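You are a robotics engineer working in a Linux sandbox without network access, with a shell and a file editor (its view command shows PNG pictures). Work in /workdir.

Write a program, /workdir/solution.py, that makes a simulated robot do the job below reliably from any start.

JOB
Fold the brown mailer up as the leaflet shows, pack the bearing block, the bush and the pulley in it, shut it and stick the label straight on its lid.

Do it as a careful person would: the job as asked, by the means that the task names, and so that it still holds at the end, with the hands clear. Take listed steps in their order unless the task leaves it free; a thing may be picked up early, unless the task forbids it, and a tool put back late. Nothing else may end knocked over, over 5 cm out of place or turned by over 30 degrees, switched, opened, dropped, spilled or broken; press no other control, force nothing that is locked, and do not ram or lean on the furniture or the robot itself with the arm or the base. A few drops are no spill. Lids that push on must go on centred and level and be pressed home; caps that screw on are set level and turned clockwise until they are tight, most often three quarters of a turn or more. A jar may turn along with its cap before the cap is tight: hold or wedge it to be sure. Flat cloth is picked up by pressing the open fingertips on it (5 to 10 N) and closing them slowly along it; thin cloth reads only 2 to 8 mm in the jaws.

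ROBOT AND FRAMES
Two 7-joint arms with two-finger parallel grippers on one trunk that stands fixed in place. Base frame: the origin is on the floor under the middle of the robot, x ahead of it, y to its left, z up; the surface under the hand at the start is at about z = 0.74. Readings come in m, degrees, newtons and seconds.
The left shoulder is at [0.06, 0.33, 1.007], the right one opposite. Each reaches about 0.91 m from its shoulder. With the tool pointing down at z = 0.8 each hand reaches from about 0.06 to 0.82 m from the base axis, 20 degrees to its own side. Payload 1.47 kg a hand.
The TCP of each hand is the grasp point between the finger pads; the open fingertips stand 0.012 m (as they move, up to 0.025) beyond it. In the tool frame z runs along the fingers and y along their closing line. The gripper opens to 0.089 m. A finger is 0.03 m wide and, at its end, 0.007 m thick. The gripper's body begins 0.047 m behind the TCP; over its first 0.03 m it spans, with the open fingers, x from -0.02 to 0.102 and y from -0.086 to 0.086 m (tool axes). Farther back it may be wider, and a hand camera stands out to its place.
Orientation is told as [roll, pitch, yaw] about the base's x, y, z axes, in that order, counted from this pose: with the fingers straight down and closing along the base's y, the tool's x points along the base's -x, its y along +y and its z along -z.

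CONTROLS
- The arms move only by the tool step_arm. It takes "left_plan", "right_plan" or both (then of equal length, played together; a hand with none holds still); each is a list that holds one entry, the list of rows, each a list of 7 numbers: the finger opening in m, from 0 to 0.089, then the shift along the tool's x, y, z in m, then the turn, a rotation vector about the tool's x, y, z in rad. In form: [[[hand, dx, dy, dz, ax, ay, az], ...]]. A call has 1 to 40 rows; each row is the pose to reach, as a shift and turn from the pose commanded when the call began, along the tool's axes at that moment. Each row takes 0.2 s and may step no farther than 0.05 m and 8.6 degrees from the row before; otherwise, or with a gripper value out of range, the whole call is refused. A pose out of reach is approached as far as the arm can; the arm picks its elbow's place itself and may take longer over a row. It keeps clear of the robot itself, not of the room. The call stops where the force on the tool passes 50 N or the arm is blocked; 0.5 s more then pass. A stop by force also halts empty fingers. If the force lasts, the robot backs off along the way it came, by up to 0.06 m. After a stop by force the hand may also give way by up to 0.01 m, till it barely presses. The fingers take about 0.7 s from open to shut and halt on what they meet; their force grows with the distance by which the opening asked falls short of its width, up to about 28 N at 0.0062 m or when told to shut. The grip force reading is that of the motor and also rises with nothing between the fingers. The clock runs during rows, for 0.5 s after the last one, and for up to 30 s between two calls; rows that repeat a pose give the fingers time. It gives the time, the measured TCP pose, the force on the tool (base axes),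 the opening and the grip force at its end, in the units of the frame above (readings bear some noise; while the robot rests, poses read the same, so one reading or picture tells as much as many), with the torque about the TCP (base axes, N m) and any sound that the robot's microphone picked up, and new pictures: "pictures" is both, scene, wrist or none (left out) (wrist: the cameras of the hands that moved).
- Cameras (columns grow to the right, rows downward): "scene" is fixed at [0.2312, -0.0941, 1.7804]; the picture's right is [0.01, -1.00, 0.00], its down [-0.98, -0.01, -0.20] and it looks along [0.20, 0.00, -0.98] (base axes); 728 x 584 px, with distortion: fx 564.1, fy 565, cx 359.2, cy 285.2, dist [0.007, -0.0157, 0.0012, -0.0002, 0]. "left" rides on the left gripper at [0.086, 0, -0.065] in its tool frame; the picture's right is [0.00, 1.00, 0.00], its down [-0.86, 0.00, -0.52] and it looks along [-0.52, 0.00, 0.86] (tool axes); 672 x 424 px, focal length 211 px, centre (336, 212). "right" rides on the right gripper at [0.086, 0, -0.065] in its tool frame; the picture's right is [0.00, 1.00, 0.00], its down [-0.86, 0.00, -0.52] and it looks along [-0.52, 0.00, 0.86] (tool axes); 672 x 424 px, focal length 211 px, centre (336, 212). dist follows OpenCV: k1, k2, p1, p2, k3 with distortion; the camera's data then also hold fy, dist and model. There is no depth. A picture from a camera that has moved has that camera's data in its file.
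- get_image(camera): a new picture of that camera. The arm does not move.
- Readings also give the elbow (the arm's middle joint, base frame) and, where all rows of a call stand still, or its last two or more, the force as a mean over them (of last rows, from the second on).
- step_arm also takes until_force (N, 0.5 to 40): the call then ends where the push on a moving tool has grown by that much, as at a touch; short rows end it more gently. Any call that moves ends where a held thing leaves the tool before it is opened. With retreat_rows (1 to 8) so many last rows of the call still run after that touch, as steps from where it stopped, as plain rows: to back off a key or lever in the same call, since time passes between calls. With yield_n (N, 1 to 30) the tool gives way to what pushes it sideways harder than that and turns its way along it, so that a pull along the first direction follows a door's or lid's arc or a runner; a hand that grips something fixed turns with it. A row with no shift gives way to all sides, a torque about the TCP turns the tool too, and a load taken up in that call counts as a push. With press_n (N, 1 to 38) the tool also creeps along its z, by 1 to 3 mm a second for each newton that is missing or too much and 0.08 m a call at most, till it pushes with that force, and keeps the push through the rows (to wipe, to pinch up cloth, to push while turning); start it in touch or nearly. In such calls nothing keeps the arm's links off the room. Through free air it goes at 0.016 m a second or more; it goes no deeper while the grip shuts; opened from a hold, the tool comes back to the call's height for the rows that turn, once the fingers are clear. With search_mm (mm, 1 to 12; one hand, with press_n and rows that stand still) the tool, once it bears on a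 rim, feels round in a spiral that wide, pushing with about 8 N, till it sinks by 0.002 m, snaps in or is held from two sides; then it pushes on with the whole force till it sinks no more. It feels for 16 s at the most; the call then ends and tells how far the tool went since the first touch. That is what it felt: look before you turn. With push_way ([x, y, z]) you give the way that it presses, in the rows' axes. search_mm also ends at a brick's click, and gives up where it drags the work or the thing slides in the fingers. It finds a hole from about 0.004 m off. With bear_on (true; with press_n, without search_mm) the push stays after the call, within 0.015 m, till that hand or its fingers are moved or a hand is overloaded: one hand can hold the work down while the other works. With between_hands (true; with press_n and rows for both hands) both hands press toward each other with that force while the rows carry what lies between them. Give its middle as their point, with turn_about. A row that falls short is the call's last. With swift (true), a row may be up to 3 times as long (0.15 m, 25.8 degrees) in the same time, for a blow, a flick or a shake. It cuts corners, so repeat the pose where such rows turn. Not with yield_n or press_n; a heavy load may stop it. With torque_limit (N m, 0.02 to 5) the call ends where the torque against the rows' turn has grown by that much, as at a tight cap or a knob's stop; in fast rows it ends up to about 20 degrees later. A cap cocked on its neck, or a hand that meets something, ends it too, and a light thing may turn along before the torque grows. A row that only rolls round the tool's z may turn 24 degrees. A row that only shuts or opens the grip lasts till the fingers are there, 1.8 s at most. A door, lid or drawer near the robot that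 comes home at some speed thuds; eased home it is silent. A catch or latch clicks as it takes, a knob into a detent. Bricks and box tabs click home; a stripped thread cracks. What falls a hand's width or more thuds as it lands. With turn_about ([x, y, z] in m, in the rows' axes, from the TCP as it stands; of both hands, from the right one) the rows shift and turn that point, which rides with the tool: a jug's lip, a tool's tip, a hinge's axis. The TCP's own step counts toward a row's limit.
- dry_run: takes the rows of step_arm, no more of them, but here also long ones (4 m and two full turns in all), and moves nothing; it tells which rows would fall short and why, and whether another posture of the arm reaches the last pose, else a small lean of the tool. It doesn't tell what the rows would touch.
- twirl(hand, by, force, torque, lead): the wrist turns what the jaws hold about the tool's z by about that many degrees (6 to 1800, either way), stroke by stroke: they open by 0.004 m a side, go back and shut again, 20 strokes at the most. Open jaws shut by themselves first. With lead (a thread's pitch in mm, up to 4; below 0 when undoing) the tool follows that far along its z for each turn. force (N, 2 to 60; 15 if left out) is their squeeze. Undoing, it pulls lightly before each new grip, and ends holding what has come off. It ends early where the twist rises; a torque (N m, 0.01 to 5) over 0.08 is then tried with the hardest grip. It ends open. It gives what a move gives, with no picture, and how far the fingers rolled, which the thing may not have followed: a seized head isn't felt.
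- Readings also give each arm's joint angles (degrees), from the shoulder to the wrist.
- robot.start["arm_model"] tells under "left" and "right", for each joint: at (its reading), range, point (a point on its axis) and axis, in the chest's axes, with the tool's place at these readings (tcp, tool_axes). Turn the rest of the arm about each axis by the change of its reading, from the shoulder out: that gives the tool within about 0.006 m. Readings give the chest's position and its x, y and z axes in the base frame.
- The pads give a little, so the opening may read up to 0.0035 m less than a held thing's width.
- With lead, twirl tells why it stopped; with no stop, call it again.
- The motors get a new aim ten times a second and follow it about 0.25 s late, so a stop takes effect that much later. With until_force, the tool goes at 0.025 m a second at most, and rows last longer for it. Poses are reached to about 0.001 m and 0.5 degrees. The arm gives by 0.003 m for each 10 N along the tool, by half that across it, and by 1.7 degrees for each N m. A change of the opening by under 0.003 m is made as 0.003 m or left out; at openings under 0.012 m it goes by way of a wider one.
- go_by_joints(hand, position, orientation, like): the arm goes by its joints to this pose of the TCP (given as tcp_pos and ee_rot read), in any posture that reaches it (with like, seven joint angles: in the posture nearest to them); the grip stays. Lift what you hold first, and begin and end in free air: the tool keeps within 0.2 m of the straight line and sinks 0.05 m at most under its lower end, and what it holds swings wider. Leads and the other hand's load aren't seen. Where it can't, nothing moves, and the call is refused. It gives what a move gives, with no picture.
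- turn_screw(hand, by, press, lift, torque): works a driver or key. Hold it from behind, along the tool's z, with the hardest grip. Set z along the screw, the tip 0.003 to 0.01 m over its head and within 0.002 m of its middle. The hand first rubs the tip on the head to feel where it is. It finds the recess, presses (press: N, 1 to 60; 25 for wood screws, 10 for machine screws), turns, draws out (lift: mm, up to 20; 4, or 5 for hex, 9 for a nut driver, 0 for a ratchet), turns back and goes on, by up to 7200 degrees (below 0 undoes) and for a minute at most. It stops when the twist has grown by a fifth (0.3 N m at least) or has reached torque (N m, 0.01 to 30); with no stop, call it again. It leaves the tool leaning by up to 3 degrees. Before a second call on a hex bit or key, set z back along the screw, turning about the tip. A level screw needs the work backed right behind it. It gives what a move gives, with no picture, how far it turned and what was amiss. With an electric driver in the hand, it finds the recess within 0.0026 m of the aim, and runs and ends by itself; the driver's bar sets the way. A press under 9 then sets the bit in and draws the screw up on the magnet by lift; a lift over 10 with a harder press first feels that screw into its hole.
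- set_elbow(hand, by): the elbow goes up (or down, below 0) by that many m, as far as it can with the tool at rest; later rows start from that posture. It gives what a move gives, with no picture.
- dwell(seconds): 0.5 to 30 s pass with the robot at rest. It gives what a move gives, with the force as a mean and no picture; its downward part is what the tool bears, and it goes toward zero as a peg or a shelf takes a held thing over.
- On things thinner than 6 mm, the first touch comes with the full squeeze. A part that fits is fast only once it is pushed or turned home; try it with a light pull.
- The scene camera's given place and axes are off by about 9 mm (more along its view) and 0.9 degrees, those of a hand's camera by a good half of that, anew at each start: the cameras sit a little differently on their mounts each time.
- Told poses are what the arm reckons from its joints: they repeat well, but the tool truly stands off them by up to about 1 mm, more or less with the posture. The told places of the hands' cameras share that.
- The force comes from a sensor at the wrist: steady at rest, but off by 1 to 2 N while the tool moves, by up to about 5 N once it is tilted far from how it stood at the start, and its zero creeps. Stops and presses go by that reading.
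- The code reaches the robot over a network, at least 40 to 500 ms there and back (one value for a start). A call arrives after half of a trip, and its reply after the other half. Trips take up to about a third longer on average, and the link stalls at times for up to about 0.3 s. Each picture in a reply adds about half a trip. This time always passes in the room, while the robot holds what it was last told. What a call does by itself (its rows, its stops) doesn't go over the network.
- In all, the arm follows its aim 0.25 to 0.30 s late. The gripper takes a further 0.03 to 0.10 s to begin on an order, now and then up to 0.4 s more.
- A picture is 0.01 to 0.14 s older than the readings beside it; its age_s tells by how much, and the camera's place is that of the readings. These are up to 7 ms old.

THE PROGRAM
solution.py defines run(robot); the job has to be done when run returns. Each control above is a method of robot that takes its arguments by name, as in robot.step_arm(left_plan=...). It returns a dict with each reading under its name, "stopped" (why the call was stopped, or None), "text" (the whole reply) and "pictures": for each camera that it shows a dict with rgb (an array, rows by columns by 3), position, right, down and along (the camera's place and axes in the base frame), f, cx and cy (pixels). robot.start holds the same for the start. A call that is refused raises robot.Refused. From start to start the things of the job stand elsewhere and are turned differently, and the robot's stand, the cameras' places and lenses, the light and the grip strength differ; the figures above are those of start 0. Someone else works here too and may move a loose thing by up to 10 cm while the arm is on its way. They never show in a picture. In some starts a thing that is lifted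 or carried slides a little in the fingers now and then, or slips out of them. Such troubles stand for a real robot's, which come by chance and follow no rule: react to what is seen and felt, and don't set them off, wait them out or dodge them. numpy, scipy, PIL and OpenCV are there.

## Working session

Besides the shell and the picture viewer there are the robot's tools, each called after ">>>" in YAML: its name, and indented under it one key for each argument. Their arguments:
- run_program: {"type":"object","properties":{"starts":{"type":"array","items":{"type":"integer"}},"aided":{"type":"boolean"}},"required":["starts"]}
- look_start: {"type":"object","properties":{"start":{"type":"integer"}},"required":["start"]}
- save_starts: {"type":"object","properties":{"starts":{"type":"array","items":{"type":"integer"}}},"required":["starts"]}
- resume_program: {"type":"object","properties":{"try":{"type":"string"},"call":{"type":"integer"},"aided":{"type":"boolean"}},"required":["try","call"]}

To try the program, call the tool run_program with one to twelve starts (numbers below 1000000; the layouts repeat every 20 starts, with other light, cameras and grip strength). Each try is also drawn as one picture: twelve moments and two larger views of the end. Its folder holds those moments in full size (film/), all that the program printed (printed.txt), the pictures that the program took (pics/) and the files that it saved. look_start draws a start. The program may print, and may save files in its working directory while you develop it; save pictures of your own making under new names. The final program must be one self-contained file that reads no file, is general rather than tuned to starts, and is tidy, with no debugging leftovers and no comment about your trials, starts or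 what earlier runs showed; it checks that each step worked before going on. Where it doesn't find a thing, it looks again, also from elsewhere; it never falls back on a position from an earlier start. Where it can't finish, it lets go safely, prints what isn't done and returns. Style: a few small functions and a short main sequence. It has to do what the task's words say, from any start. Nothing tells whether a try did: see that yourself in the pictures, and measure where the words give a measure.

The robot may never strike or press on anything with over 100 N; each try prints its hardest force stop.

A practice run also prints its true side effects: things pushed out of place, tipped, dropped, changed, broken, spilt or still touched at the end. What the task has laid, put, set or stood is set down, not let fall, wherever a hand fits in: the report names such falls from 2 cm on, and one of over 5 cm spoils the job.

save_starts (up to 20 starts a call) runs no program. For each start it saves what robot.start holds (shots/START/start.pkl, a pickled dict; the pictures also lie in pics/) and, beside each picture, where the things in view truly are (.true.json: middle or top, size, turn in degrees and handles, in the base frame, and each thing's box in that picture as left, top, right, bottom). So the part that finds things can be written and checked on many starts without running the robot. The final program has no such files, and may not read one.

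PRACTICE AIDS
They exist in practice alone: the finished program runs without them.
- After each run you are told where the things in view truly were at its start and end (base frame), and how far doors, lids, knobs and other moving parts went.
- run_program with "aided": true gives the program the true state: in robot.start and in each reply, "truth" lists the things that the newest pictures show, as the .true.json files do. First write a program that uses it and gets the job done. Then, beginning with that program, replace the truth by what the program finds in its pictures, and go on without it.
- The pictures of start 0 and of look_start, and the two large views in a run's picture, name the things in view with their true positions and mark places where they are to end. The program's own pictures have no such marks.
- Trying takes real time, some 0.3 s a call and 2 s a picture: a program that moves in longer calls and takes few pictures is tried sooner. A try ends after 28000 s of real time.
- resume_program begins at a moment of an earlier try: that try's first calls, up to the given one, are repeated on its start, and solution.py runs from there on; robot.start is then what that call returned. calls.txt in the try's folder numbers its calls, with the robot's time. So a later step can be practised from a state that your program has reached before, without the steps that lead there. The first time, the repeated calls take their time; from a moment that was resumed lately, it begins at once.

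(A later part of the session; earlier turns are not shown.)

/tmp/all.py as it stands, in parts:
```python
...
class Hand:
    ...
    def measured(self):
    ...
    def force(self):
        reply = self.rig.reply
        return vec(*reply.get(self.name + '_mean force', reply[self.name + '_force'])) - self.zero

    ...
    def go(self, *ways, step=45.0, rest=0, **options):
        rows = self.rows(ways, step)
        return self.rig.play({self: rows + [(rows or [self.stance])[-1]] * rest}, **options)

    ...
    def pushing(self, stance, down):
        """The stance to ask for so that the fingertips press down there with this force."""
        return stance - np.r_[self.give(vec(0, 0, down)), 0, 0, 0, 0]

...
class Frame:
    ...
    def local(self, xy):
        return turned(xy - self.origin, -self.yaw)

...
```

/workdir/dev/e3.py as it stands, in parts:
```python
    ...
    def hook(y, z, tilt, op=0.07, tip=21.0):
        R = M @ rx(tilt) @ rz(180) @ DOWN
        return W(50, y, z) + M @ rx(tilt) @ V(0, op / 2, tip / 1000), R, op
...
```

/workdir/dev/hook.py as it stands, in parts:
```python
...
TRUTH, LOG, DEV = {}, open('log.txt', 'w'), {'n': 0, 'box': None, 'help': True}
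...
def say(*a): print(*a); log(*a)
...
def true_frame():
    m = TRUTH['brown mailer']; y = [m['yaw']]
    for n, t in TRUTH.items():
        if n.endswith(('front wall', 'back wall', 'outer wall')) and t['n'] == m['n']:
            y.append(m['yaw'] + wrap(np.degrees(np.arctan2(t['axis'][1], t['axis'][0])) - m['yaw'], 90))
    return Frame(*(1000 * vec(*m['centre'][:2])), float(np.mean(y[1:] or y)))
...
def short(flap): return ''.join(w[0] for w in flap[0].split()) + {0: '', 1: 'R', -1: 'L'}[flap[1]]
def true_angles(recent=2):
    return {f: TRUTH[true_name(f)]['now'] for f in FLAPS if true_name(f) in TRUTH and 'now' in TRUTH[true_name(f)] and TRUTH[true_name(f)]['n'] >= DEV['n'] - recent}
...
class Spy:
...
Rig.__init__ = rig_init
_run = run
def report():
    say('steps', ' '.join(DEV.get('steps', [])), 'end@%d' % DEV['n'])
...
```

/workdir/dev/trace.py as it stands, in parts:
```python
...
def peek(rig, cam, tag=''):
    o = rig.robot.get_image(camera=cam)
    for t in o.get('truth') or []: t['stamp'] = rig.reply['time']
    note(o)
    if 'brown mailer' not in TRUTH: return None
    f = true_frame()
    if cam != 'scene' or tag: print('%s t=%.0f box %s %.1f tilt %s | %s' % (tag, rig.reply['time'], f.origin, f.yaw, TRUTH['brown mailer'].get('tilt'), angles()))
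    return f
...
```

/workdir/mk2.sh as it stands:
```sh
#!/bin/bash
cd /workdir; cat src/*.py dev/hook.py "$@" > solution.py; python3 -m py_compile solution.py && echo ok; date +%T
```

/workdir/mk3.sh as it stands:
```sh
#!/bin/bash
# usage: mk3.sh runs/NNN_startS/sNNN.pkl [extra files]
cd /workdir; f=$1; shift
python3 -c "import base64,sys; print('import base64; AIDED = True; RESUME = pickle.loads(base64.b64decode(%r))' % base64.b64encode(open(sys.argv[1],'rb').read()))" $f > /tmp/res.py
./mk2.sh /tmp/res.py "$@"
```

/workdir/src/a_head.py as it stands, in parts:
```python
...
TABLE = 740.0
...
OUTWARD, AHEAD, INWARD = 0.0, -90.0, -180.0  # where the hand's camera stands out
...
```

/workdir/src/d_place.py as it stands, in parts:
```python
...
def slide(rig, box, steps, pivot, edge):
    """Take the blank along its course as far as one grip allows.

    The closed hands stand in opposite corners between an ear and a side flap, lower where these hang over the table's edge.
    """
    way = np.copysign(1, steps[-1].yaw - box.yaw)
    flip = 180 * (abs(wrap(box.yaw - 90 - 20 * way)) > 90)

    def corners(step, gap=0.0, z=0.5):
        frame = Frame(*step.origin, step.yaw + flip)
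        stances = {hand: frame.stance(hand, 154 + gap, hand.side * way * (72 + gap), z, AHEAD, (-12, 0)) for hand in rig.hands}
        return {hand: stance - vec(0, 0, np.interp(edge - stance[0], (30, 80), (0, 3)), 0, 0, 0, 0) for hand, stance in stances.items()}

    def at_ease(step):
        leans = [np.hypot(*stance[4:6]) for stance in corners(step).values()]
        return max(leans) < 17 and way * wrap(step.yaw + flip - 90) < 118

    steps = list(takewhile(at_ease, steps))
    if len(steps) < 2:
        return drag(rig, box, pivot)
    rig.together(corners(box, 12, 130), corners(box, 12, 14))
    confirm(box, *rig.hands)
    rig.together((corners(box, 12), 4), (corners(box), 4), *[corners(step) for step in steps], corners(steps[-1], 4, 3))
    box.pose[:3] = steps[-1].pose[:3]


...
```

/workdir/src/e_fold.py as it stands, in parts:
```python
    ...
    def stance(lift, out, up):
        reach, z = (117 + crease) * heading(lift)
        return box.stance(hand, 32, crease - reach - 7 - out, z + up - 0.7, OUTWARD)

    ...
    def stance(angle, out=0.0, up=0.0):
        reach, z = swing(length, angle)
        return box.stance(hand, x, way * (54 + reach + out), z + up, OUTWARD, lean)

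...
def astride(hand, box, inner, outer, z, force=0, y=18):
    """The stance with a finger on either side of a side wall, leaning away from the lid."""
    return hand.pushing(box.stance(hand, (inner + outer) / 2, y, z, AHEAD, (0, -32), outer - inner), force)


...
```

```bash
cd /workdir; python3 - <<'E'
s=open('src/d_place.py').read()
s=s.replace("*[corners(step) for step in steps], corners(steps[-1], 4, 3))","*[corners(step) for step in steps + steps[-1:] * 3], corners(steps[-1], 4, 3))")
open('src/d_place.py','w').write(s)
h=open('dev/hook.py').read()
h=h.replace("_run = run\n",'''def peek(tag, cams=('scene', 'left', 'right')):
    for c in cams: DEV['rig'].robot.get_image(camera=c)
    A = true_angles(len(cams) - 1)
    say('   %d %s' % (DEV['n'], tag), ' '.join('%s=%.1f' % (short(f), a) for f, a in A.items() if abs(a) > 6), 'box', true_frame().pose, 'clicks', DEV['rig'].clicks)
_run = run
''')
open('dev/hook.py','w').write(h)
E
cat > dev/x5.py <<'E'
def seat_side(hand, box):
    def work(*ways):
        hand.go(*[astride(hand, box, *way) for way in ways], step=6, rest=2)
        peek(str(ways[-1]))
    hand.rig.clicks = 0
    peek('drawn')
    work((64, 101, 30, 0, 12), (70, 101, 19), (78, 101, 18))
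    for _ in range(1):
        work((78, 101, 13, 15), (68, 105, 10, 22), (66, 105, 9, 25))
        work((67, 103, 14), (72, 101, 18), (82, 101, 17), (92, 98.5, 15))
        work((92, 98.5, 9, 24))
        work((89.5, 101, 8, 24))
    raise KeyboardInterrupt
def run(robot):
    try: _run(Spy(robot))
    except KeyboardInterrupt: pass
E
./mk3.sh runs/079_start0/s130.pkl dev/x5.py
```

```text
ok
13:10:16
```

>>> resume_program:
  try: "079_start0"
  call: 130
  aided: true

```text
start 0: the program ran to its end; ended at 336 s after 45 calls; force stops 0; side effects: ship box left front ear is still touched; ship box right side is still touched; ship box right roll is still touched; ship box left dust is still touched; ship box left back ear is still touched; picture: runs/085_start0/film.png
truly, at the start (base frame, m): brown mailer middle [0.572, -0.072, 0.741], turned 42.0 degrees; bearing block middle [0.329, 0.185, 0.748], turned -83.0 degrees; brown mailer inside top [0.57, -0.069, 0.743], turned 42.0 degrees; bush middle [0.418, 0.24, 0.748], turned 10.0 degrees; pulley middle [0.518, 0.296, 0.748], turned -79.0 degrees; label middle [0.547, -0.437, 0.815], turned -103.0 degrees; brown mailer left front ear middle [0.539, -0.214, 0.741], turned to -0.0 degrees (shut 90.0, open 0.0); brown mailer left outer wall middle [0.475, -0.159, 0.741], turned to -0.0 degrees (shut 90.0, open 0.0); brown mailer left wall top middle [0.449, -0.182, 0.741], turned to 0.0 degrees (shut 90.0, open 0.0); brown mailer front wall middle [0.629, -0.136, 0.741], turned to 0.0 degrees (shut 90.0, open 0.0); brown mailer left inner wall middle [0.424, -0.205, 0.741], turned to 0.0 degrees (shut 90.0, open 0.0); label feeder middle [0.596, -0.449, 0.777], turned -103.0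 degrees; brown mailer left back ear middle [0.428, -0.088, 0.741], turned to 0.0 degrees (shut 90.0, open 0.0); brown mailer back wall middle [0.515, -0.008, 0.741], turned to -0.0 degrees (shut 90.0, open 0.0); brown mailer right front ear middle [0.717, -0.056, 0.741], turned to -0.0 degrees (shut 90.0, open 0.0); brown mailer tuck flap middle [0.406, 0.114, 0.741], turned to -0.0 degrees (shut 90.0, open 0.0)
truly, at the end (base frame, m): brown mailer middle [0.466, -0.012, 0.741], turned 86.0 degrees; bearing block middle [0.332, 0.34, 0.748], turned 0.0 degrees; brown mailer inside top [0.462, -0.012, 0.743], turned 86.0 degrees; bush middle [0.428, 0.38, 0.748], turned 12.0 degrees; label middle [0.547, -0.437, 0.815], turned -103.0 degrees; brown mailer right inner wall middle [0.472, 0.079, 0.776], turned to 108.7 degrees (shut 90.0, open 0.0); brown mailer right outer wall middle [0.473, 0.086, 0.773], turned to 89.9 degrees (shut 90.0, open 0.0); brown mailer right wall top middle [0.473, 0.082, 0.806], turned to 70.3 degrees (shut 90.0, open 0.0); brown mailer right front ear middle [0.502, 0.08, 0.771], turned to 89.5 degrees (shut 90.0, open 0.0); brown mailer left back ear middle [0.427, -0.111, 0.772], turned to 75.0 degrees (shut 90.0, open 0.0); brown mailer left front ear middle [0.489, -0.114, 0.771], turned to 77.5 degrees (shut 90.0, open 0.0); brown mailer left outer wall middle [0.457, -0.142, 0.742], turned to 0.5 degrees (shut 90.0, open 0.0); brown mailer left lid wing middle [0.398, -0.118, 0.857], turned to -2.3 degrees (shut 90.0, open 0.0); brown mailer left wall top middle [0.454, -0.177, 0.742], turned to -0.4 degrees (shut 90.0, open 0.0); brown mailer right lid wing middle [0.414, 0.102, 0.857], turned to -1.1 degrees (shut 90.0, open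 0.0); brown mailer front wall middle [0.519, -0.016, 0.773], turned to 91.3 degrees (shut 90.0, open 0.0)
truly, parts that move: brown mailer left front ear turns from 90 (shut) to 0 (open) degrees: -0 at the start, -2.5 to 145.5 on the way, 77.5 at the end; brown mailer left outer wall turns from 90 (shut) to 0 (open) degrees: -0 at the start, -0.2 to 0.5 on the way, 0.5 at the end; brown mailer left wall top turns from 90 (shut) to 0 (open) degrees: 0 at the start, -0.5 to 0 on the way, -0.4 at the end; brown mailer front wall turns from 90 (shut) to 0 (open) degrees: 0 at the start, 0 to 135.9 on the way, 91.3 at the end; brown mailer left inner wall turns from 90 (shut) to 0 (open) degrees: 0 at the start, -0.5 to 0.6 on the way, 0.4 at the end; brown mailer left back ear turns from 90 (shut) to 0 (open) degrees: 0 at the start, -3.1 to 143.5 on the way, 75 at the end; brown mailer back wall turns from 90 (shut) to 0 (open) degrees: -0 at the start, -0 to 88 on the way, 87.9 at the end; brown mailer right front ear turns from 90 (shut) to 0 (open) degrees: -0 at the start, -2.5 to 145.2 on the way, 89.5 at the end
   155 drawn feR=77.0 feL=89.4 beR=74.3 beL=89.4 owL=88.9 rL=8.8 iwL=122.0 box [467.  -13.   85.4] clicks 0
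   159 (78, 101, 18) bw=88.0 feR=77.0 feL=90.1 beR=74.5 beL=90.1 owL=90.4 rL=24.0 iwL=134.7 box [466. -12.  86.] clicks 0
   163 (66, 105, 9, 25) fw=91.4 bw=88.0 feR=77.2 feL=89.5 beR=74.6 owL=89.6 rL=72.0 iwL=82.5 box [466. -12.  86.] clicks 0
   167 (92, 98.5, 15) bw=88.0 feR=77.3 feL=89.9 beR=74.8 owL=90.4 rL=58.8 iwL=120.7 box [466. -12.  86.] clicks 0
   171 (92, 98.5, 9, 24) bw=87.9 feR=77.4 feL=89.5 beR=74.9 owL=90.0 rL=69.1 iwL=110.9 box [466. -12.  86.] clicks 0
   175 (89.5, 101, 8, 24) fw=91.3 feR=77.5 feL=89.5 beR=75.0 owL=89.9 rL=69.8 iwL=110.2 box [466. -12.  86.] clicks 0
```

```bash
cd /workdir; cat > dev/x5.py <<'E'
def seat_side(hand, box):
    def st(inner, outer, z, force=0, y=18, lean=32):
        return hand.pushing(box.stance(hand, (inner + outer) / 2, y, z, AHEAD, (0, -lean), outer - inner), force)
    def work(*ways):
        hand.go(*[st(*way) for way in ways], step=6, rest=2)
        m = hand.measured()
        peek('%s tip %s %.1f F %s' % (ways[-1], box.local(m[:2]), m[2] - TABLE, hand.force()), ('scene', 'right'))
    hand.rig.clicks = 0
    work((64, 101, 30, 0, 12), (70, 101, 19), (78, 101, 18))
    for y, lean, z, f in ((18, 32, 11, 10), (18, 32, 9, 25), (26, 32, 9, 10), (26, 32, 9, 25), (34, 32, 8, 25), (10, 32, 9, 25)):
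        work((70, 103, 17, 0, y, lean), (66, 105, z, f, y, lean))
        hand.go(st(66, 105, 17, 0, y, lean), step=6)
    raise KeyboardInterrupt
def run(robot):
    try: _run(Spy(robot))
    except KeyboardInterrupt: pass
E
./mk3.sh runs/079_start0/s130.pkl dev/x5.py
```

```text
ok
13:20:35
```

>>> resume_program:
  try: "079_start0"
  call: 130
  aided: true

```text
start 0: the program ran to its end; ended at 327 s after 49 calls; force stops 0; side effects: ship box left front ear is still touched; ship box right side is still touched; ship box right roll is still touched; ship box right inner is still touched; picture: runs/086_start0/film.png
truly, at the start (base frame, m): brown mailer middle [0.572, -0.072, 0.741], turned 42.0 degrees; bearing block middle [0.329, 0.185, 0.748], turned -83.0 degrees; brown mailer inside top [0.57, -0.069, 0.743], turned 42.0 degrees; bush middle [0.418, 0.24, 0.748], turned 10.0 degrees; pulley middle [0.518, 0.296, 0.748], turned -79.0 degrees; label middle [0.547, -0.437, 0.815], turned -103.0 degrees; brown mailer left front ear middle [0.539, -0.214, 0.741], turned to -0.0 degrees (shut 90.0, open 0.0); brown mailer left outer wall middle [0.475, -0.159, 0.741], turned to -0.0 degrees (shut 90.0, open 0.0); brown mailer left wall top middle [0.449, -0.182, 0.741], turned to 0.0 degrees (shut 90.0, open 0.0); brown mailer front wall middle [0.629, -0.136, 0.741], turned to 0.0 degrees (shut 90.0, open 0.0); brown mailer left inner wall middle [0.424, -0.205, 0.741], turned to 0.0 degrees (shut 90.0, open 0.0); label feeder middle [0.596, -0.449, 0.777], turned -103.0 degrees; brown mailer left back ear middle [0.428, -0.088, 0.741], turned to 0.0 degrees (shut 90.0, open 0.0); brown mailer back wall middle [0.515, -0.008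, 0.741], turned to -0.0 degrees (shut 90.0, open 0.0); brown mailer right front ear middle [0.717, -0.056, 0.741], turned to -0.0 degrees (shut 90.0, open 0.0); brown mailer tuck flap middle [0.406, 0.114, 0.741], turned to -0.0 degrees (shut 90.0, open 0.0)
truly, at the end (base frame, m): brown mailer middle [0.464, -0.009, 0.744], turned 89.0 degrees; bearing block middle [0.332, 0.34, 0.748], turned 0.0 degrees; brown mailer inside top [0.46, -0.009, 0.745], turned 89.0 degrees; bush middle [0.428, 0.38, 0.748], turned 12.0 degrees; label middle [0.547, -0.437, 0.815], turned -103.0 degrees; brown mailer right inner wall middle [0.466, 0.069, 0.788], turned to 114.3 degrees (shut 90.0, open 0.0); brown mailer right outer wall middle [0.467, 0.089, 0.777], turned to 89.3 degrees (shut 90.0, open 0.0); brown mailer right front ear middle [0.497, 0.085, 0.776], turned to 89.4 degrees (shut 90.0, open 0.0); brown mailer right wall top middle [0.467, 0.087, 0.811], turned to 33.2 degrees (shut 90.0, open 0.0); brown mailer left front ear middle [0.494, -0.112, 0.772], turned to 72.3 degrees (shut 90.0, open 0.0); brown mailer left back ear middle [0.414, -0.11, 0.779], turned to 73.2 degrees (shut 90.0, open 0.0); brown mailer right back ear middle [0.42, 0.087, 0.783], turned to 89.1 degrees (shut 90.0, open 0.0); brown mailer left outer wall middle [0.462, -0.139, 0.742], turned to 1.1 degrees (shut 90.0, open 0.0); brown mailer front wall middle [0.519, -0.011, 0.775], turned to 89.2 degrees (shut 90.0, open 0.0); brown mailer left wall top middle [0.461, -0.174, 0.742], turned to -0.3 degrees (shut 90.0, open 0.0); brown mailer left lid wing middle [0.356, -0.119, 0.845], turned to 0.4 degrees (shut 90.0, open 0.0)
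truly, parts that move: brown mailer left front ear turns from 90 (shut) to 0 (open) degrees: -0 at the start, -0 to 78.5 on the way, 72.3 at the end; brown mailer left outer wall turns from 90 (shut) to 0 (open) degrees: -0 at the start, -0 to 1.3 on the way, 1.1 at the end; brown mailer left wall top turns from 90 (shut) to 0 (open) degrees: 0 at the start, -0.4 to 0 on the way, -0.3 at the end; brown mailer front wall turns from 90 (shut) to 0 (open) degrees: 0 at the start, 0 to 89.7 on the way, 89.2 at the end; brown mailer left inner wall turns from 90 (shut) to 0 (open) degrees: 0 at the start, 0 to 0.4 on the way, 0.4 at the end; brown mailer left back ear turns from 90 (shut) to 0 (open) degrees: 0 at the start, 0 to 73.5 on the way, 73.2 at the end; brown mailer back wall turns from 90 (shut) to 0 (open) degrees: -0 at the start, -0 to 62.5 on the way, 62 at the end; brown mailer right front ear turns from 90 (shut) to 0 (open) degrees: -0 at the start, -0 to 104.2 on the way, 89.4 at the end
   155 (78, 101, 18) tip [86.5 11.7] 32.9 F [ 4.8 -3.3 13.8] fw=88.9 feR=76.5 feL=89.6 beR=73.3 beL=89.7 owL=90.1 rL=28.2 iwL=123.2 box [465.  -13.   87.7] clicks 0
   158 (66, 105, 11, 10, 18, 32) tip [87.  15.5] 19.5 F [-2.   3.  19.5] fw=88.6 feR=71.3 feL=89.5 beR=73.2 beL=90.0 owL=90.0 rL=26.7 iwL=119.9 box [464.   -8.   89.4] clicks 0
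   162 (66, 105, 9, 25, 18, 32) tip [86.5 13.6] 16.6 F [ 1.2  2.1 32.4] fw=88.0 bw=61.2 feR=72.6 feL=89.5 beR=73.2 beL=90.1 owL=89.9 rL=31.1 iwL=117.1 box [462.  -9.  90.] clicks 0
   166 (66, 105, 9, 10, 26, 32) tip [85.9 24. ] 17.7 F [-1.9  3.2 20.3] fw=87.7 bw=61.4 feR=73.7 feL=89.5 beR=73.2 beL=90.1 owL=89.8 rL=35.0 iwL=115.1 box [457.  -10.   92.3] clicks 0
   170 (66, 105, 9, 25, 26, 32) tip [86.3 23.9] 15.9 F [-0.6  1.5 32.5] fw=88.3 bw=61.6 feR=73.0 feL=89.5 beR=73.2 beL=90.0 owL=89.7 rL=37.5 iwL=113.4 box [456.  -10.   92.9] clicks 0
   174 (66, 105, 8, 25, 34, 32) tip [86.8 31.3] 15.6 F [-1.9  3.1 35.8] fw=88.6 bw=61.8 feR=71.0 feL=89.5 beR=73.2 beL=90.3 owL=89.8 rL=37.6 iwL=113.9 box [450.   -9.   94.6] clicks 0
   178 (66, 105, 9, 25, 10, 32) tip [87.   7.5] 15.9 F [-1.8  0.5 31.2] fw=89.6 feR=71.3 feL=89.4 beR=73.2 beL=89.3 owL=89.4 rL=34.0 iwL=114.0 box [465.   -9.   88.3] clicks 0
```

```bash
cd /workdir && ls && wc -l src/*.py dev/*.py && cat src/a_head.py src/b_motion.py
```

```text
__pycache__
dev
geo.py
mk.sh
mk2.sh
mk3.sh
mont.py
old
pics
rect.py
runs
shots
solution.py
src
start0
t1.py
t2.py
t3.py
t4.py
t5.py
t6.py
tab.py
    44 src/a_head.py
   226 src/b_motion.py
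   279 src/c_see.py
   170 src/d_place.py
   233 src/e_fold.py
   108 src/f_pack.py
    85 src/g_lid.py
    80 src/h_label.py
    12 src/i_main.py
    25 dev/e1.py
    15 dev/e10.py
    34 dev/e2.py
    25 dev/e3.py
    19 dev/e4.py
    37 dev/e5.py
    26 dev/e5b.py
    18 dev/e6.py
    23 dev/e7.py
    39 dev/e8.py
    36 dev/e9.py
    17 dev/gripview.py
   138 dev/hook.py
    39 dev/kin.py
    71 dev/lib0.py
    56 dev/lid.py
    38 dev/m1.py
    16 dev/m2.py
    12 dev/m3.py
    16 dev/m4.py
    27 dev/pack.py
    12 dev/rectlib.py
    57 dev/side.py
    33 dev/trace.py
    29 dev/x1.py
    10 dev/x2.py
     4 dev/x3.py
    23 dev/x4.py
    16 dev/x5.py
  2148 total
"""Fold a cardboard mailer, pack three parts in it, shut it and label it.

Lengths are in mm and angles in degrees. The mailer's frame has its origin on the table under the
middle of the base panel, x along the box and y toward the lid. A stance is seven numbers: the
place of the fingertips, the turn of the hand, its lean along x and y, and the finger opening.
"""
import re
from itertools import takewhile

import cv2
import numpy as np
from scipy.optimize import least_squares
from scipy.spatial.transform import Rotation

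TABLE = 740.0
REACH = 695.0  # of a wrist from its shoulder
OUTWARD, AHEAD, INWARD = 0.0, -90.0, -180.0  # where the hand's camera stands out
DOWN = np.diag([-1.0, 1.0, -1.0])


class Trouble(Exception):
    """A step did not work."""


def vec(*values):
    return np.array(values, float)


def heading(angle):
    return vec(np.cos(np.radians(angle)), np.sin(np.radians(angle)))


def rotation(axis, angle):
    return cv2.Rodrigues(np.radians(angle) * np.asarray(axis, float))[0]


def turned(xy, angle):
    return np.asarray(xy, float) @ rotation((0, 0, 1), angle)[:2, :2].T


def wrap(angle, period=360.0):
    return (angle + period / 2) % period - period / 2


# ---------------------------------------------------------------- moving the arms

def tip_length(opening):
    """How far the fingertips stand beyond the TCP."""
    return np.sqrt(55.0 ** 2 - (opening / 2 - 8.9) ** 2) - 29.77


def tool_pose(stance):
    """TCP and tool axes of a stance in the base frame."""
    axes = rotation((-stance[5], stance[4], 0), 1) @ rotation((0, 0, 1), stance[3]) @ DOWN
    return stance[:3] - axes[:, 2] * tip_length(stance[6]), axes


def natural_joints(side, stance):
    """Joint angles of an unswung posture that comes near a stance."""
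    tcp, axes = tool_pose(stance)
    wrist = tcp - 250 * axes[:, 2] - vec(60, -330 * side, 0)
    bearing = np.degrees(np.arctan2(wrist[1], wrist[0]))
    return [side * bearing, 0, 0, 115, 0, 65, np.clip(side * (bearing - stance[3]) - 180, -170, 170)]


def row_count(change, step):
    """How many rows a change of stance takes."""
    lean = np.hypot(*change[4:6])
    shift = np.linalg.norm(change[:3]) + 0.45 * lean + 0.3 * abs(change[6])
    only_rolls = np.abs(np.delete(change, 3)).max() < 1e-6
    return int(max(shift / step, np.hypot(change[3], lean) / (23 if only_rolls else 8.2)) - 1e-6) + 1


class Hand:
    def __init__(self, rig, name):
        self.rig, self.name = rig, name
        self.side = 1 if name == 'right' else -1
        self.shoulder = vec(60, -330 * self.side)
        turn = -self.side * (rig.reply[name + '_joint angles'][6] + 180)
        self.stance = vec(0, 0, 0, turn, 0, 0, np.clip(self.opening(), 0, 89))
        self.zero, self.mount, self.white = np.zeros(3), np.zeros(6), None
        self.resync()

    def measured(self):
        reply = self.rig.reply
        axes = Rotation.from_euler('xyz', reply[self.name + '_ee_rot'], degrees=True).as_matrix() @ DOWN
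        back = -axes[:, 2]
        lean = back[:2] / np.sinc(np.arccos(min(back[2], 1)) / np.pi) * 180 / np.pi
        flat = rotation((lean[1], -lean[0], 0), 1) @ axes @ DOWN
        turn = self.stance[3] + wrap(np.degrees(np.arctan2(flat[1, 0], flat[0, 0])) - self.stance[3])
        tip = 1000 * vec(*reply[self.name + '_tcp_pos']) - back * tip_length(self.stance[6])
        return np.r_[tip, turn, lean, self.stance[6]]

    def resync(self):
        self.stance = self.measured()

    def force(self):
        reply = self.rig.reply
        return vec(*reply.get(self.name + '_mean force', reply[self.name + '_force'])) - self.zero

    def opening(self):
        return 1000 * self.rig.reply[self.name + '_opening']

    def solids(self):
        """The corners of generous shapes round each finger and round the gripper's body."""
        tcp, axes = tool_pose(self.stance)
        pad, tip = self.opening() / 2, tip_length(self.opening())
        finger = vec(*[(x, y, z) for x in (-22, 22) for y, z in ((pad - 6, tip + 6), (pad + 14, tip + 6), (pad / 2 - 6, -55), (pad + 60, -55))])
        body = np.mgrid[-45:46:90, -55:56:110, -400:-39:360].reshape(3, -1).T
        return tcp + vec(finger, finger * (1, -1, 1), body) @ axes.T

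    def shifted(self, x=0, y=0, z=0, opening=None):
        stance = self.stance + vec(x, y, z, 0, 0, 0, 0)
        stance[6] = stance[6] if opening is None else opening
        return stance

    def rows(self, ways, step=45.0):
        """Rows along stances; a way is a stance, or a stance with the longest step toward it."""
        rows, last = [], self.stance
        for way in ways:
            goal, longest = way if isinstance(way, tuple) else (way, step)
            rows += list(np.linspace(last, goal, row_count(goal - last, longest) + 1)[1:])
            last = goal
        return rows

    def go(self, *ways, step=45.0, rest=0, **options):
        rows = self.rows(ways, step)
        return self.rig.play({self: rows + [(rows or [self.stance])[-1]] * rest}, **options)

    def jump(self, stance):
        """Go by the joints, which also brings the arm back to an unswung posture."""
        tcp, axes = tool_pose(np.r_[stance[:6], self.stance[6]])
        self.rig.reply = self.rig.robot.go_by_joints(
            hand=self.name, position=(tcp / 1000).tolist(),
            orientation=Rotation.from_matrix(axes @ DOWN).as_euler('xyz', degrees=True).tolist(),
            like=[float(q) for q in natural_joints(self.side, stance)])
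        self.stance = np.r_[stance[:6], self.stance[6]]

    def give(self, force):
        """How far the arm yields to a force on the fingertips."""
        reach = self.stance[:2] - self.shoulder
        axes = rotation((0, 0, 1), np.degrees(np.arctan2(reach[1], reach[0])))
        far = np.linalg.norm(reach) / 500
        return axes @ vec((0.68, 0, 0.36 * far), (0, 0.7 * far ** 2, 0), (0.36 * far, 0, 0.68 * far)) @ axes.T @ force

    def tare(self):
        self.zero = self.zero + self.force()

    def bear(self, force, within):
        """Lean on what the fingertips touch until it pushes back with this force."""
        touch = self.stance[:3]
        for _ in range(4):
            missing = force - self.force()
            if np.linalg.norm(missing) < within:
                return
            self.go(self.shifted(*-self.give(missing)), step=4, rest=2)
            if np.linalg.norm(self.measured()[:3] - touch) > 9:
                raise Trouble('the fingertips found no hold')

    def pushing(self, stance, down):
        """The stance to ask for so that the fingertips press down there with this force."""
        return stance - np.r_[self.give(vec(0, 0, down)), 0, 0, 0, 0]

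    def back_off(self):
        """Take the load off, let go and draw the fingers back along their length."""
        touch = np.r_[self.measured()[:3], self.stance[3:]]
        touch[6] = max(touch[6], 18 * (self.opening() > 1.5))
        back = -tool_pose(touch)[1][:, 2]
        way = np.clip((TABLE + 100 - touch[2]) / max(back[2], 0.1), 0, 110)
        self.go((touch, 10), touch + np.r_[way * back, 0, 0, 0, 0], step=30)

    def astray(self):
        """Whether the elbow has wandered far from its natural place, or the tool from its stance."""
        return abs(self.rig.reply[self.name + '_joint angles'][2]) > 50 or np.abs(self.measured() - self.stance).max() > 1.5


class Rig:
    def __init__(self, robot):
        self.robot, self.reply, self.clicks = robot, robot.start, 0
        self.hands = self.left, self.right = Hand(self, 'left'), Hand(self, 'right')

    def other(self, hand):
        return self.left if hand is self.right else self.right

    def together(self, *ways, **options):
        """Move both hands in step; a way is their stances, or these with the longest step toward them."""
        plans = {hand: [hand.stance] for hand in self.hands}
        for way in ways + ways[-1:]:
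            stances, step = way if isinstance(way, tuple) else (way, 45)
            count = max(row_count(stances[hand] - plans[hand][-1], step) for hand in self.hands)
            for hand, rows in plans.items():
                rows += list(np.linspace(rows[-1], stances[hand], count + 1)[1:])
        return self.play({hand: rows[1:] for hand, rows in plans.items()}, **options)

    def play(self, plans, **options):
        """Play rows for one hand or both. Tells whether the call ended at a touch."""
        length = max(len(rows) for rows in plans.values())
        plans = {hand: rows + (rows or [hand.stance])[-1:] * (length - len(rows)) for hand, rows in plans.items()}
        done = 0
        while done < length:
            call = {}
            for hand, rows in plans.items():
                tcp, axes = tool_pose(hand.stance)
                call[hand.name + '_plan'] = [[
                    [row[6] / 1000, *(axes.T @ (pose[0] - tcp) / 1000), *Rotation.from_matrix(axes.T @ pose[1]).as_rotvec()]
                    for row, pose in ((row, tool_pose(row)) for row in rows[done:done + 40])]]
            call = {key: np.array(plan).tolist() for key, plan in call.items()}
            self.reply = self.robot.step_arm(**call, **options)
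            self.clicks += ' '.join(re.findall('heard:.*', self.reply['text'])).count('click')
            stopped = self.reply['stopped'] or ''
            short = 'out of reach' in self.reply['text']
            found = re.search(r'row (\d+)', self.reply['text']) if stopped or short else None
            done = done + int(found.group(1)) if found else min(done + 40, length)
            for hand, rows in plans.items():
                hand.stance = rows[done - 1].copy()
                if stopped or short:
                    hand.resync()
            if short:
                raise Trouble('a pose is out of reach')
            if 'held thing left' in stopped:
                done -= 1
            elif stopped and 'until_force' in options and 'limit' not in stopped:
                return True
            elif stopped:
                raise Trouble('the arm was stopped: ' + stopped)
        return False


class Frame:
    """A place and a turn on the table. For a hand, x counts toward that hand's own side."""

    def __init__(self, *pose):
        self.pose = vec(*pose)

    @property
    def origin(self):
        return self.pose[:2]

    @property
    def yaw(self):
        return self.pose[2]

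    def local(self, xy):
        return turned(xy - self.origin, -self.yaw)

    def point(self, x, y, z=0.0):
        return np.r_[self.origin + turned((x, y), self.yaw), TABLE + z]

    def direction(self, hand, x, y):
        return np.r_[turned((-hand.side * x, y), self.yaw), 0]

    def stance(self, hand, x, y, z, turn, lean=(0, 0), opening=0):
        """The stance whose lowest fingertip corner is at height z; far out, the hand leans to get there."""
        stance = np.r_[self.point(-hand.side * x, y, z), wrap(self.yaw - 90) - hand.side * (270 + turn),
                       self.direction(hand, *lean)[:2], opening]
        reach = stance[:2] + 4.3 * stance[4:6] - hand.shoulder
        stance[4:6] -= reach * max(0.0, 1 - REACH / np.linalg.norm(reach)) / 4.3
        stance[2] += np.abs(tool_pose(stance)[1][2, :2]) @ (15, 7 + opening / 2)
        return stance

    def centred(self, hand, x, y, z, *rest):
        """The stance with the point between the fingertips at height z."""
        stance = self.stance(hand, x, y, z, *rest)
        stance[2] = TABLE + z
        return stance

    def padded(self, hand, x, z, opening, lean, finger):
        """The stance with the tip of the outer (1) or inner (-1) finger's pad at x and z."""
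        x, z = vec(x, z) - finger * opening / 2 * heading(-lean)
        return self.centred(hand, x, 0, z, AHEAD, (lean, 0), opening)
```

```bash
cd /workdir && cat src/e_fold.py
```

```text
# ---------------------------------------------------------------- standing the front and back walls and their ears

def hold(hand, box, x, y, turn, lean, opening, force, brace=(0, 0), worked=()):
    """Press the card down at a place, braced against the other hand's push."""
    hand.go(*[box.stance(hand, x, y, z, turn, lean, opening) for z in (110, 14)], rest=2)
    hand.tare()
    hand.go(box.stance(hand, x, y, 2.5, turn, lean, opening), step=6)
    hand.bear(box.direction(hand, *brace) + vec(0, 0, force), 4)
    confirm(box, hand.rig.other(hand), worked=worked)


def lever(hand, box, stance, outward, force, angle, follow=1.0, step=49):
    """Lift a flap by the friction of the fingertips on its edge; stance(lift, out, up) follows that edge."""
    def push(lift):
        return force * (heading(lift)[0] * box.direction(hand, *outward) + vec(0, 0, heading(lift)[1]))

    hand.go(stance(0, 7, 90), stance(0, 7, 10), rest=2)
    hand.tare()
    hand.go((stance(0, 7, 0), 6), (stance(0, 0, 0), 2.5))
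    hand.bear(push(0) + vec(0, 0, 1.8), 0.12 * force + 0.4)
    offset = hand.stance[:3] - stance(0, 0, 0)[:3] + hand.give(push(0))
    hand.go(*[stance(lift, 0, 0) + np.r_[offset - hand.give(push(follow * lift)), 0, 0, 0, 0]
              for lift in np.linspace(0, angle, int(angle / 10.5) + 2)[1:]], step=step)
    hand.go(stance(angle, 4, 4), stance(angle, 18, 10))


def pry(hand, box, crease, force, angle):
    """Lift the front edge of the blank about a crease, so that the crease keeps a first bend."""
    def stance(lift, out, up):
        reach, z = (117 + crease) * heading(lift)
        return box.stance(hand, 32, crease - reach - 7 - out, z + up - 0.7, OUTWARD)

    hand.go(box.stance(hand, 120, -130, 130, OUTWARD))
    lever(hand, box, stance, (0, -1), force, angle)
    hand.go(box.stance(hand, 150, -110, 190, OUTWARD), hover(hand, box), rest=2)


def swing(length, angle):
    """Fingertip place (outward from the crease, height) that holds a wall at an angle."""
    cos, sin = heading(angle)
    if angle <= 90:
        return length * cos + 1.5 * sin + 13, max(2.0, length * sin - np.interp(angle, (45, 80), (30, 15)))
    proud = 1.5 + max(0.0, 6 * sin + 9 * cos)
    return (length - 15) * cos + proud * sin + 7, 1.5 + (length - 15) * sin - proud * cos


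def sweep(hand, box, way, x, length, start, end, lean):
    """Swing the front (way -1) or back wall (way 1) up and far over, and let it come back."""
    def stance(angle, out=0.0, up=0.0):
        reach, z = swing(length, angle)
        return box.stance(hand, x, way * (54 + reach + out), z + up, OUTWARD, lean)

    back = 0.6 * (end - 15) - 5
    hand.go(box.stance(hand, 210, way * (54 + swing(length, start)[0]), 150, OUTWARD),
            stance(start, 15, 70), stance(start, 15, 12), (stance(start, 8), 10),
            *[(stance(angle), 30) for angle in np.linspace(start, end, int((end - start) / 10) + 2)], rest=2)
    hand.go(*[stance(angle) for angle in np.linspace(end, back, int((end - back) / 12) + 2)[1:]],
            stance(back, 15), stance(back, 15, 40), box.stance(hand, 220, way * 90, 170, OUTWARD), step=35)


def fold_ear(hand, box, way):
    """Swing the ear of the front (way -1) or back wall (way 1) in, on the hand's own side."""
    def stance(angle, out=0.0, aside=0.0, up=0.0):
        cos, sin = heading(angle)
        y = 62 - 36 * sin + 8 * np.clip(2 * cos, -1, 1) + out
        return box.stance(hand, 109 + 36 * cos + aside, way * y, 9 + 3 * sin + up, OUTWARD, (30, 0))

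    hand.go(stance(0, 0, 55, 100), stance(0, 28, 15, 75), stance(0, 28, 15, 10), stance(0, 28),
            *[stance(angle) for angle in np.linspace(0, 150, 8)], step=25, rest=2)
    hand.go(stance(110), stance(80), stance(80, 0, 70, 50), step=30)


def stand_walls(rig, box):
    worker, holder = rig.left, rig.right

    def stand_front():
        if box[BACK] < 8:
            hold(holder, box, -15, 90, OUTWARD, (8, 6), 16, 30, (0, 3))
            pry(worker, box, 54, 8, 72)
            box.bent([BACK], 20)
            holder.back_off()
        hold(holder, box, -8, 30, OUTWARD, (8, 5), 10, 35, (0, 7), [BACK])
        if box[BACK] < 8:
            raise Trouble('the back wall kept no bend')
        if box[FRONT] < 15:
            pry(worker, box, -54, 15, 68)
            box.bent([FRONT], 25)
            confirm(box, worker, worked=[FRONT])
        if box[FRONT] >= 15:
            sweep(worker, box, -1, 72, 63, 20, 145, (12, 0))
            box.bent([FRONT], 66)

    def stand_back_wall():
        hold(holder, box, 185, 0, OUTWARD, (8, 0), 40, 25, worked=[BACK])
        sweep(worker, box, 1, 110, 158, 16, 150, (10, 0))
        box.bent([BACK], 66)

    insist(rig, box, 'stand the front wall', stand_front, [BACK, FRONT], lambda: box[FRONT] >= 52)
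    insist(rig, box, 'stand the back wall', stand_back_wall, [BACK], lambda: box[BACK] >= 52)


def fold_ears(rig, box, hand):
    ears = {-1: ('front ear', hand.side), 1: ('back ear', hand.side)}

    def work():
        hold(rig.other(hand), box, 35, 0, AHEAD, (8, 0), 20, 30)
        for way, ear in ears.items():
            fold_ear(hand, box, way)
            box.bent([ear], 76)

    insist(rig, box, 'fold the ears in', work, ears.values(), lambda: min(box[ear] for ear in ears.values()) >= 50)


# ---------------------------------------------------------------- rolling the side walls in

def press_ear(hand, box, way):
    """Fold an ear right round to its upright wall, so that it stays off the side flap."""
    def stance(x, y, z=26):
        return box.stance(hand, x, way * y, z, AHEAD, (0, -25 * (way > 0)))

    hand.go(stance(150, 15, 100), stance(150, 20), *[(stance(x, y), 15) for x, y in ((90, 20), (70, 23), (66, 29))], rest=2)
    hand.go(stance(70, 20), stance(70, 15, 100), step=20)


def lift_flap(hand, box):
    """Bend the end of the side flap up, so that a finger fits under it."""
    def stance(lift, out, up):
        reach, z = 64.3 * heading(lift)
        return box.padded(hand, 166 + reach + out, z + up + 0.6, 24, 10, 1)

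    hand.go(box.stance(hand, 240, 0, 120, AHEAD, opening=24))
    lever(hand, box, stance, (1, 0), 8, 54, 0.6, 12)
    hand.go(stance(0, 30, 60))


def roll_side(hand, box):
    """Raise the side flap from below, roll its end over the ears and take it between the fingers."""
    def outer(x, z, opening=36, lean=20):
        return box.padded(hand, x, z, opening, lean, 1)

    def rising(angle, radius=109):
        return outer(*(vec(98.3, 1.5) + radius * heading(angle)))

    def over(angle, opening, lean):
        return outer(*(vec(96.5, 71.3) + 47 * heading(angle)), opening, lean)

    def inner(x, z, lean=0):
        return box.padded(hand, x, z, 102.5 - x, lean, -1)

    hand.go(outer(240, 70), outer(236, 6), rest=1)
    hand.go((rising(2, 125), 5), *[(rising(angle, radius), 10) for angle, radius in ((10, 121), (20, 117), (30, 113), (45, 109))],
            *[(rising(angle), 14) for angle in (55, 65, 75, 85, 95, 108)], rest=2)
    hand.go(over(150, 36, 25), over(175, 36, 30), over(175, 0, 30), outer(52, 76, 0, 0),
            inner(51, 77, -3), inner(50, 55), inner(60, 37), step=10, rest=2)


def draw_walls(hand, box):
    """Pull the front and back walls upright by their ears on the hand's own side."""
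    def stance(x, z, opening, force=0):
        return hand.pushing(box.stance(hand, x, 0, z, OUTWARD, (0, 0), opening), force)

    hand.back_off()
    hand.go(box.stance(hand, 150, 0, 130, AHEAD, opening=20), box.stance(hand, 150, 0, 130, OUTWARD, opening=66),
            stance(103, 110, 66), stance(103, 72, 66), rest=1)
    hand.go(stance(103, 63, 66), stance(103, 56, 66, 8), step=5, rest=2)
    hand.go(stance(102, 53, 48, 10), stance(100, 49, 30, 13), stance(98, 46, 16, 18), step=3, rest=2)


def astride(hand, box, inner, outer, z, force=0, y=18):
    """The stance with a finger on either side of a side wall, leaning away from the lid."""
    return hand.pushing(box.stance(hand, (inner + outer) / 2, y, z, AHEAD, (0, -32), outer - inner), force)


def seat_side(hand, box):
    """Press the top of the side wall flat, and its inner wall home until the tabs click."""
    def work(*ways):
        hand.go(*[astride(hand, box, *way) for way in ways], step=6, rest=2)

    hand.rig.clicks = 0
    work((64, 101, 30, 0, 12), (70, 101, 19), (78, 101, 18))
    for _ in range(3):
        work((78, 101, 13, 15), (68, 105, 10, 22), (66, 105, 9, 25))
        work((67, 103, 14), (72, 101, 18), (82, 101, 17), (92, 98.5, 15))
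        if hand.opening() < 8:
            raise Trouble('the side wall is not between the fingers')
        work((92, 98.5, 9, 24))
        work((89.5, 101, 8, 24))
        if hand.rig.clicks:
            return
        work((84, 101, 18))
    raise Trouble('the tabs did not click')


def hold_wall(hand, box):
    """Hold the mailer down by its finished side wall."""
    hand.go(box.stance(hand, 150, -10, 130, AHEAD, opening=45),
            *[astride(hand, box, *way) for way in ((70, 115, 90), (78, 108, 24), (92, 98.5, 20))], rest=1)
    hand.go(astride(hand, box, 92, 98.5, 8, 12), step=6, rest=2)
    confirm(box, hand.rig.other(hand))


def close_side(rig, box, hand, first):
    holder = rig.other(hand)
    outer, ridge, inner = flaps = [(name, hand.side) for name in ('outer wall', 'ridge', 'inner wall')]

    def work():
        if first:
            hold(holder, box, 35, 0, AHEAD, (8, 0), 20, 30)
        else:
            hold_wall(holder, box)
            for way in (1, -1):
                press_ear(hand, box, way)
        if box[outer] + box[ridge] + box[inner] < 25:
            lift_flap(hand, box)
        box.bent(flaps, 50)
        roll_side(hand, box)
        if first:
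            draw_walls(holder, box)
        seat_side(hand, box)
        box.bent(flaps + [FRONT, BACK, ('front ear', hand.side), ('back ear', hand.side)], 90)

    insist(rig, box, 'lock a side wall', work, flaps, lambda: rig.clicks and box[outer] > 82)
    box.locked(flaps + [('front ear', hand.side), ('back ear', hand.side)] + [FRONT, BACK] * (not first))


def fold(rig, box):
    stand_walls(rig, box)
    for hand in rig.hands:
        fold_ears(rig, box, hand)
    close_side(rig, box, rig.left, first=True)
    close_side(rig, box, rig.right, first=False)
```

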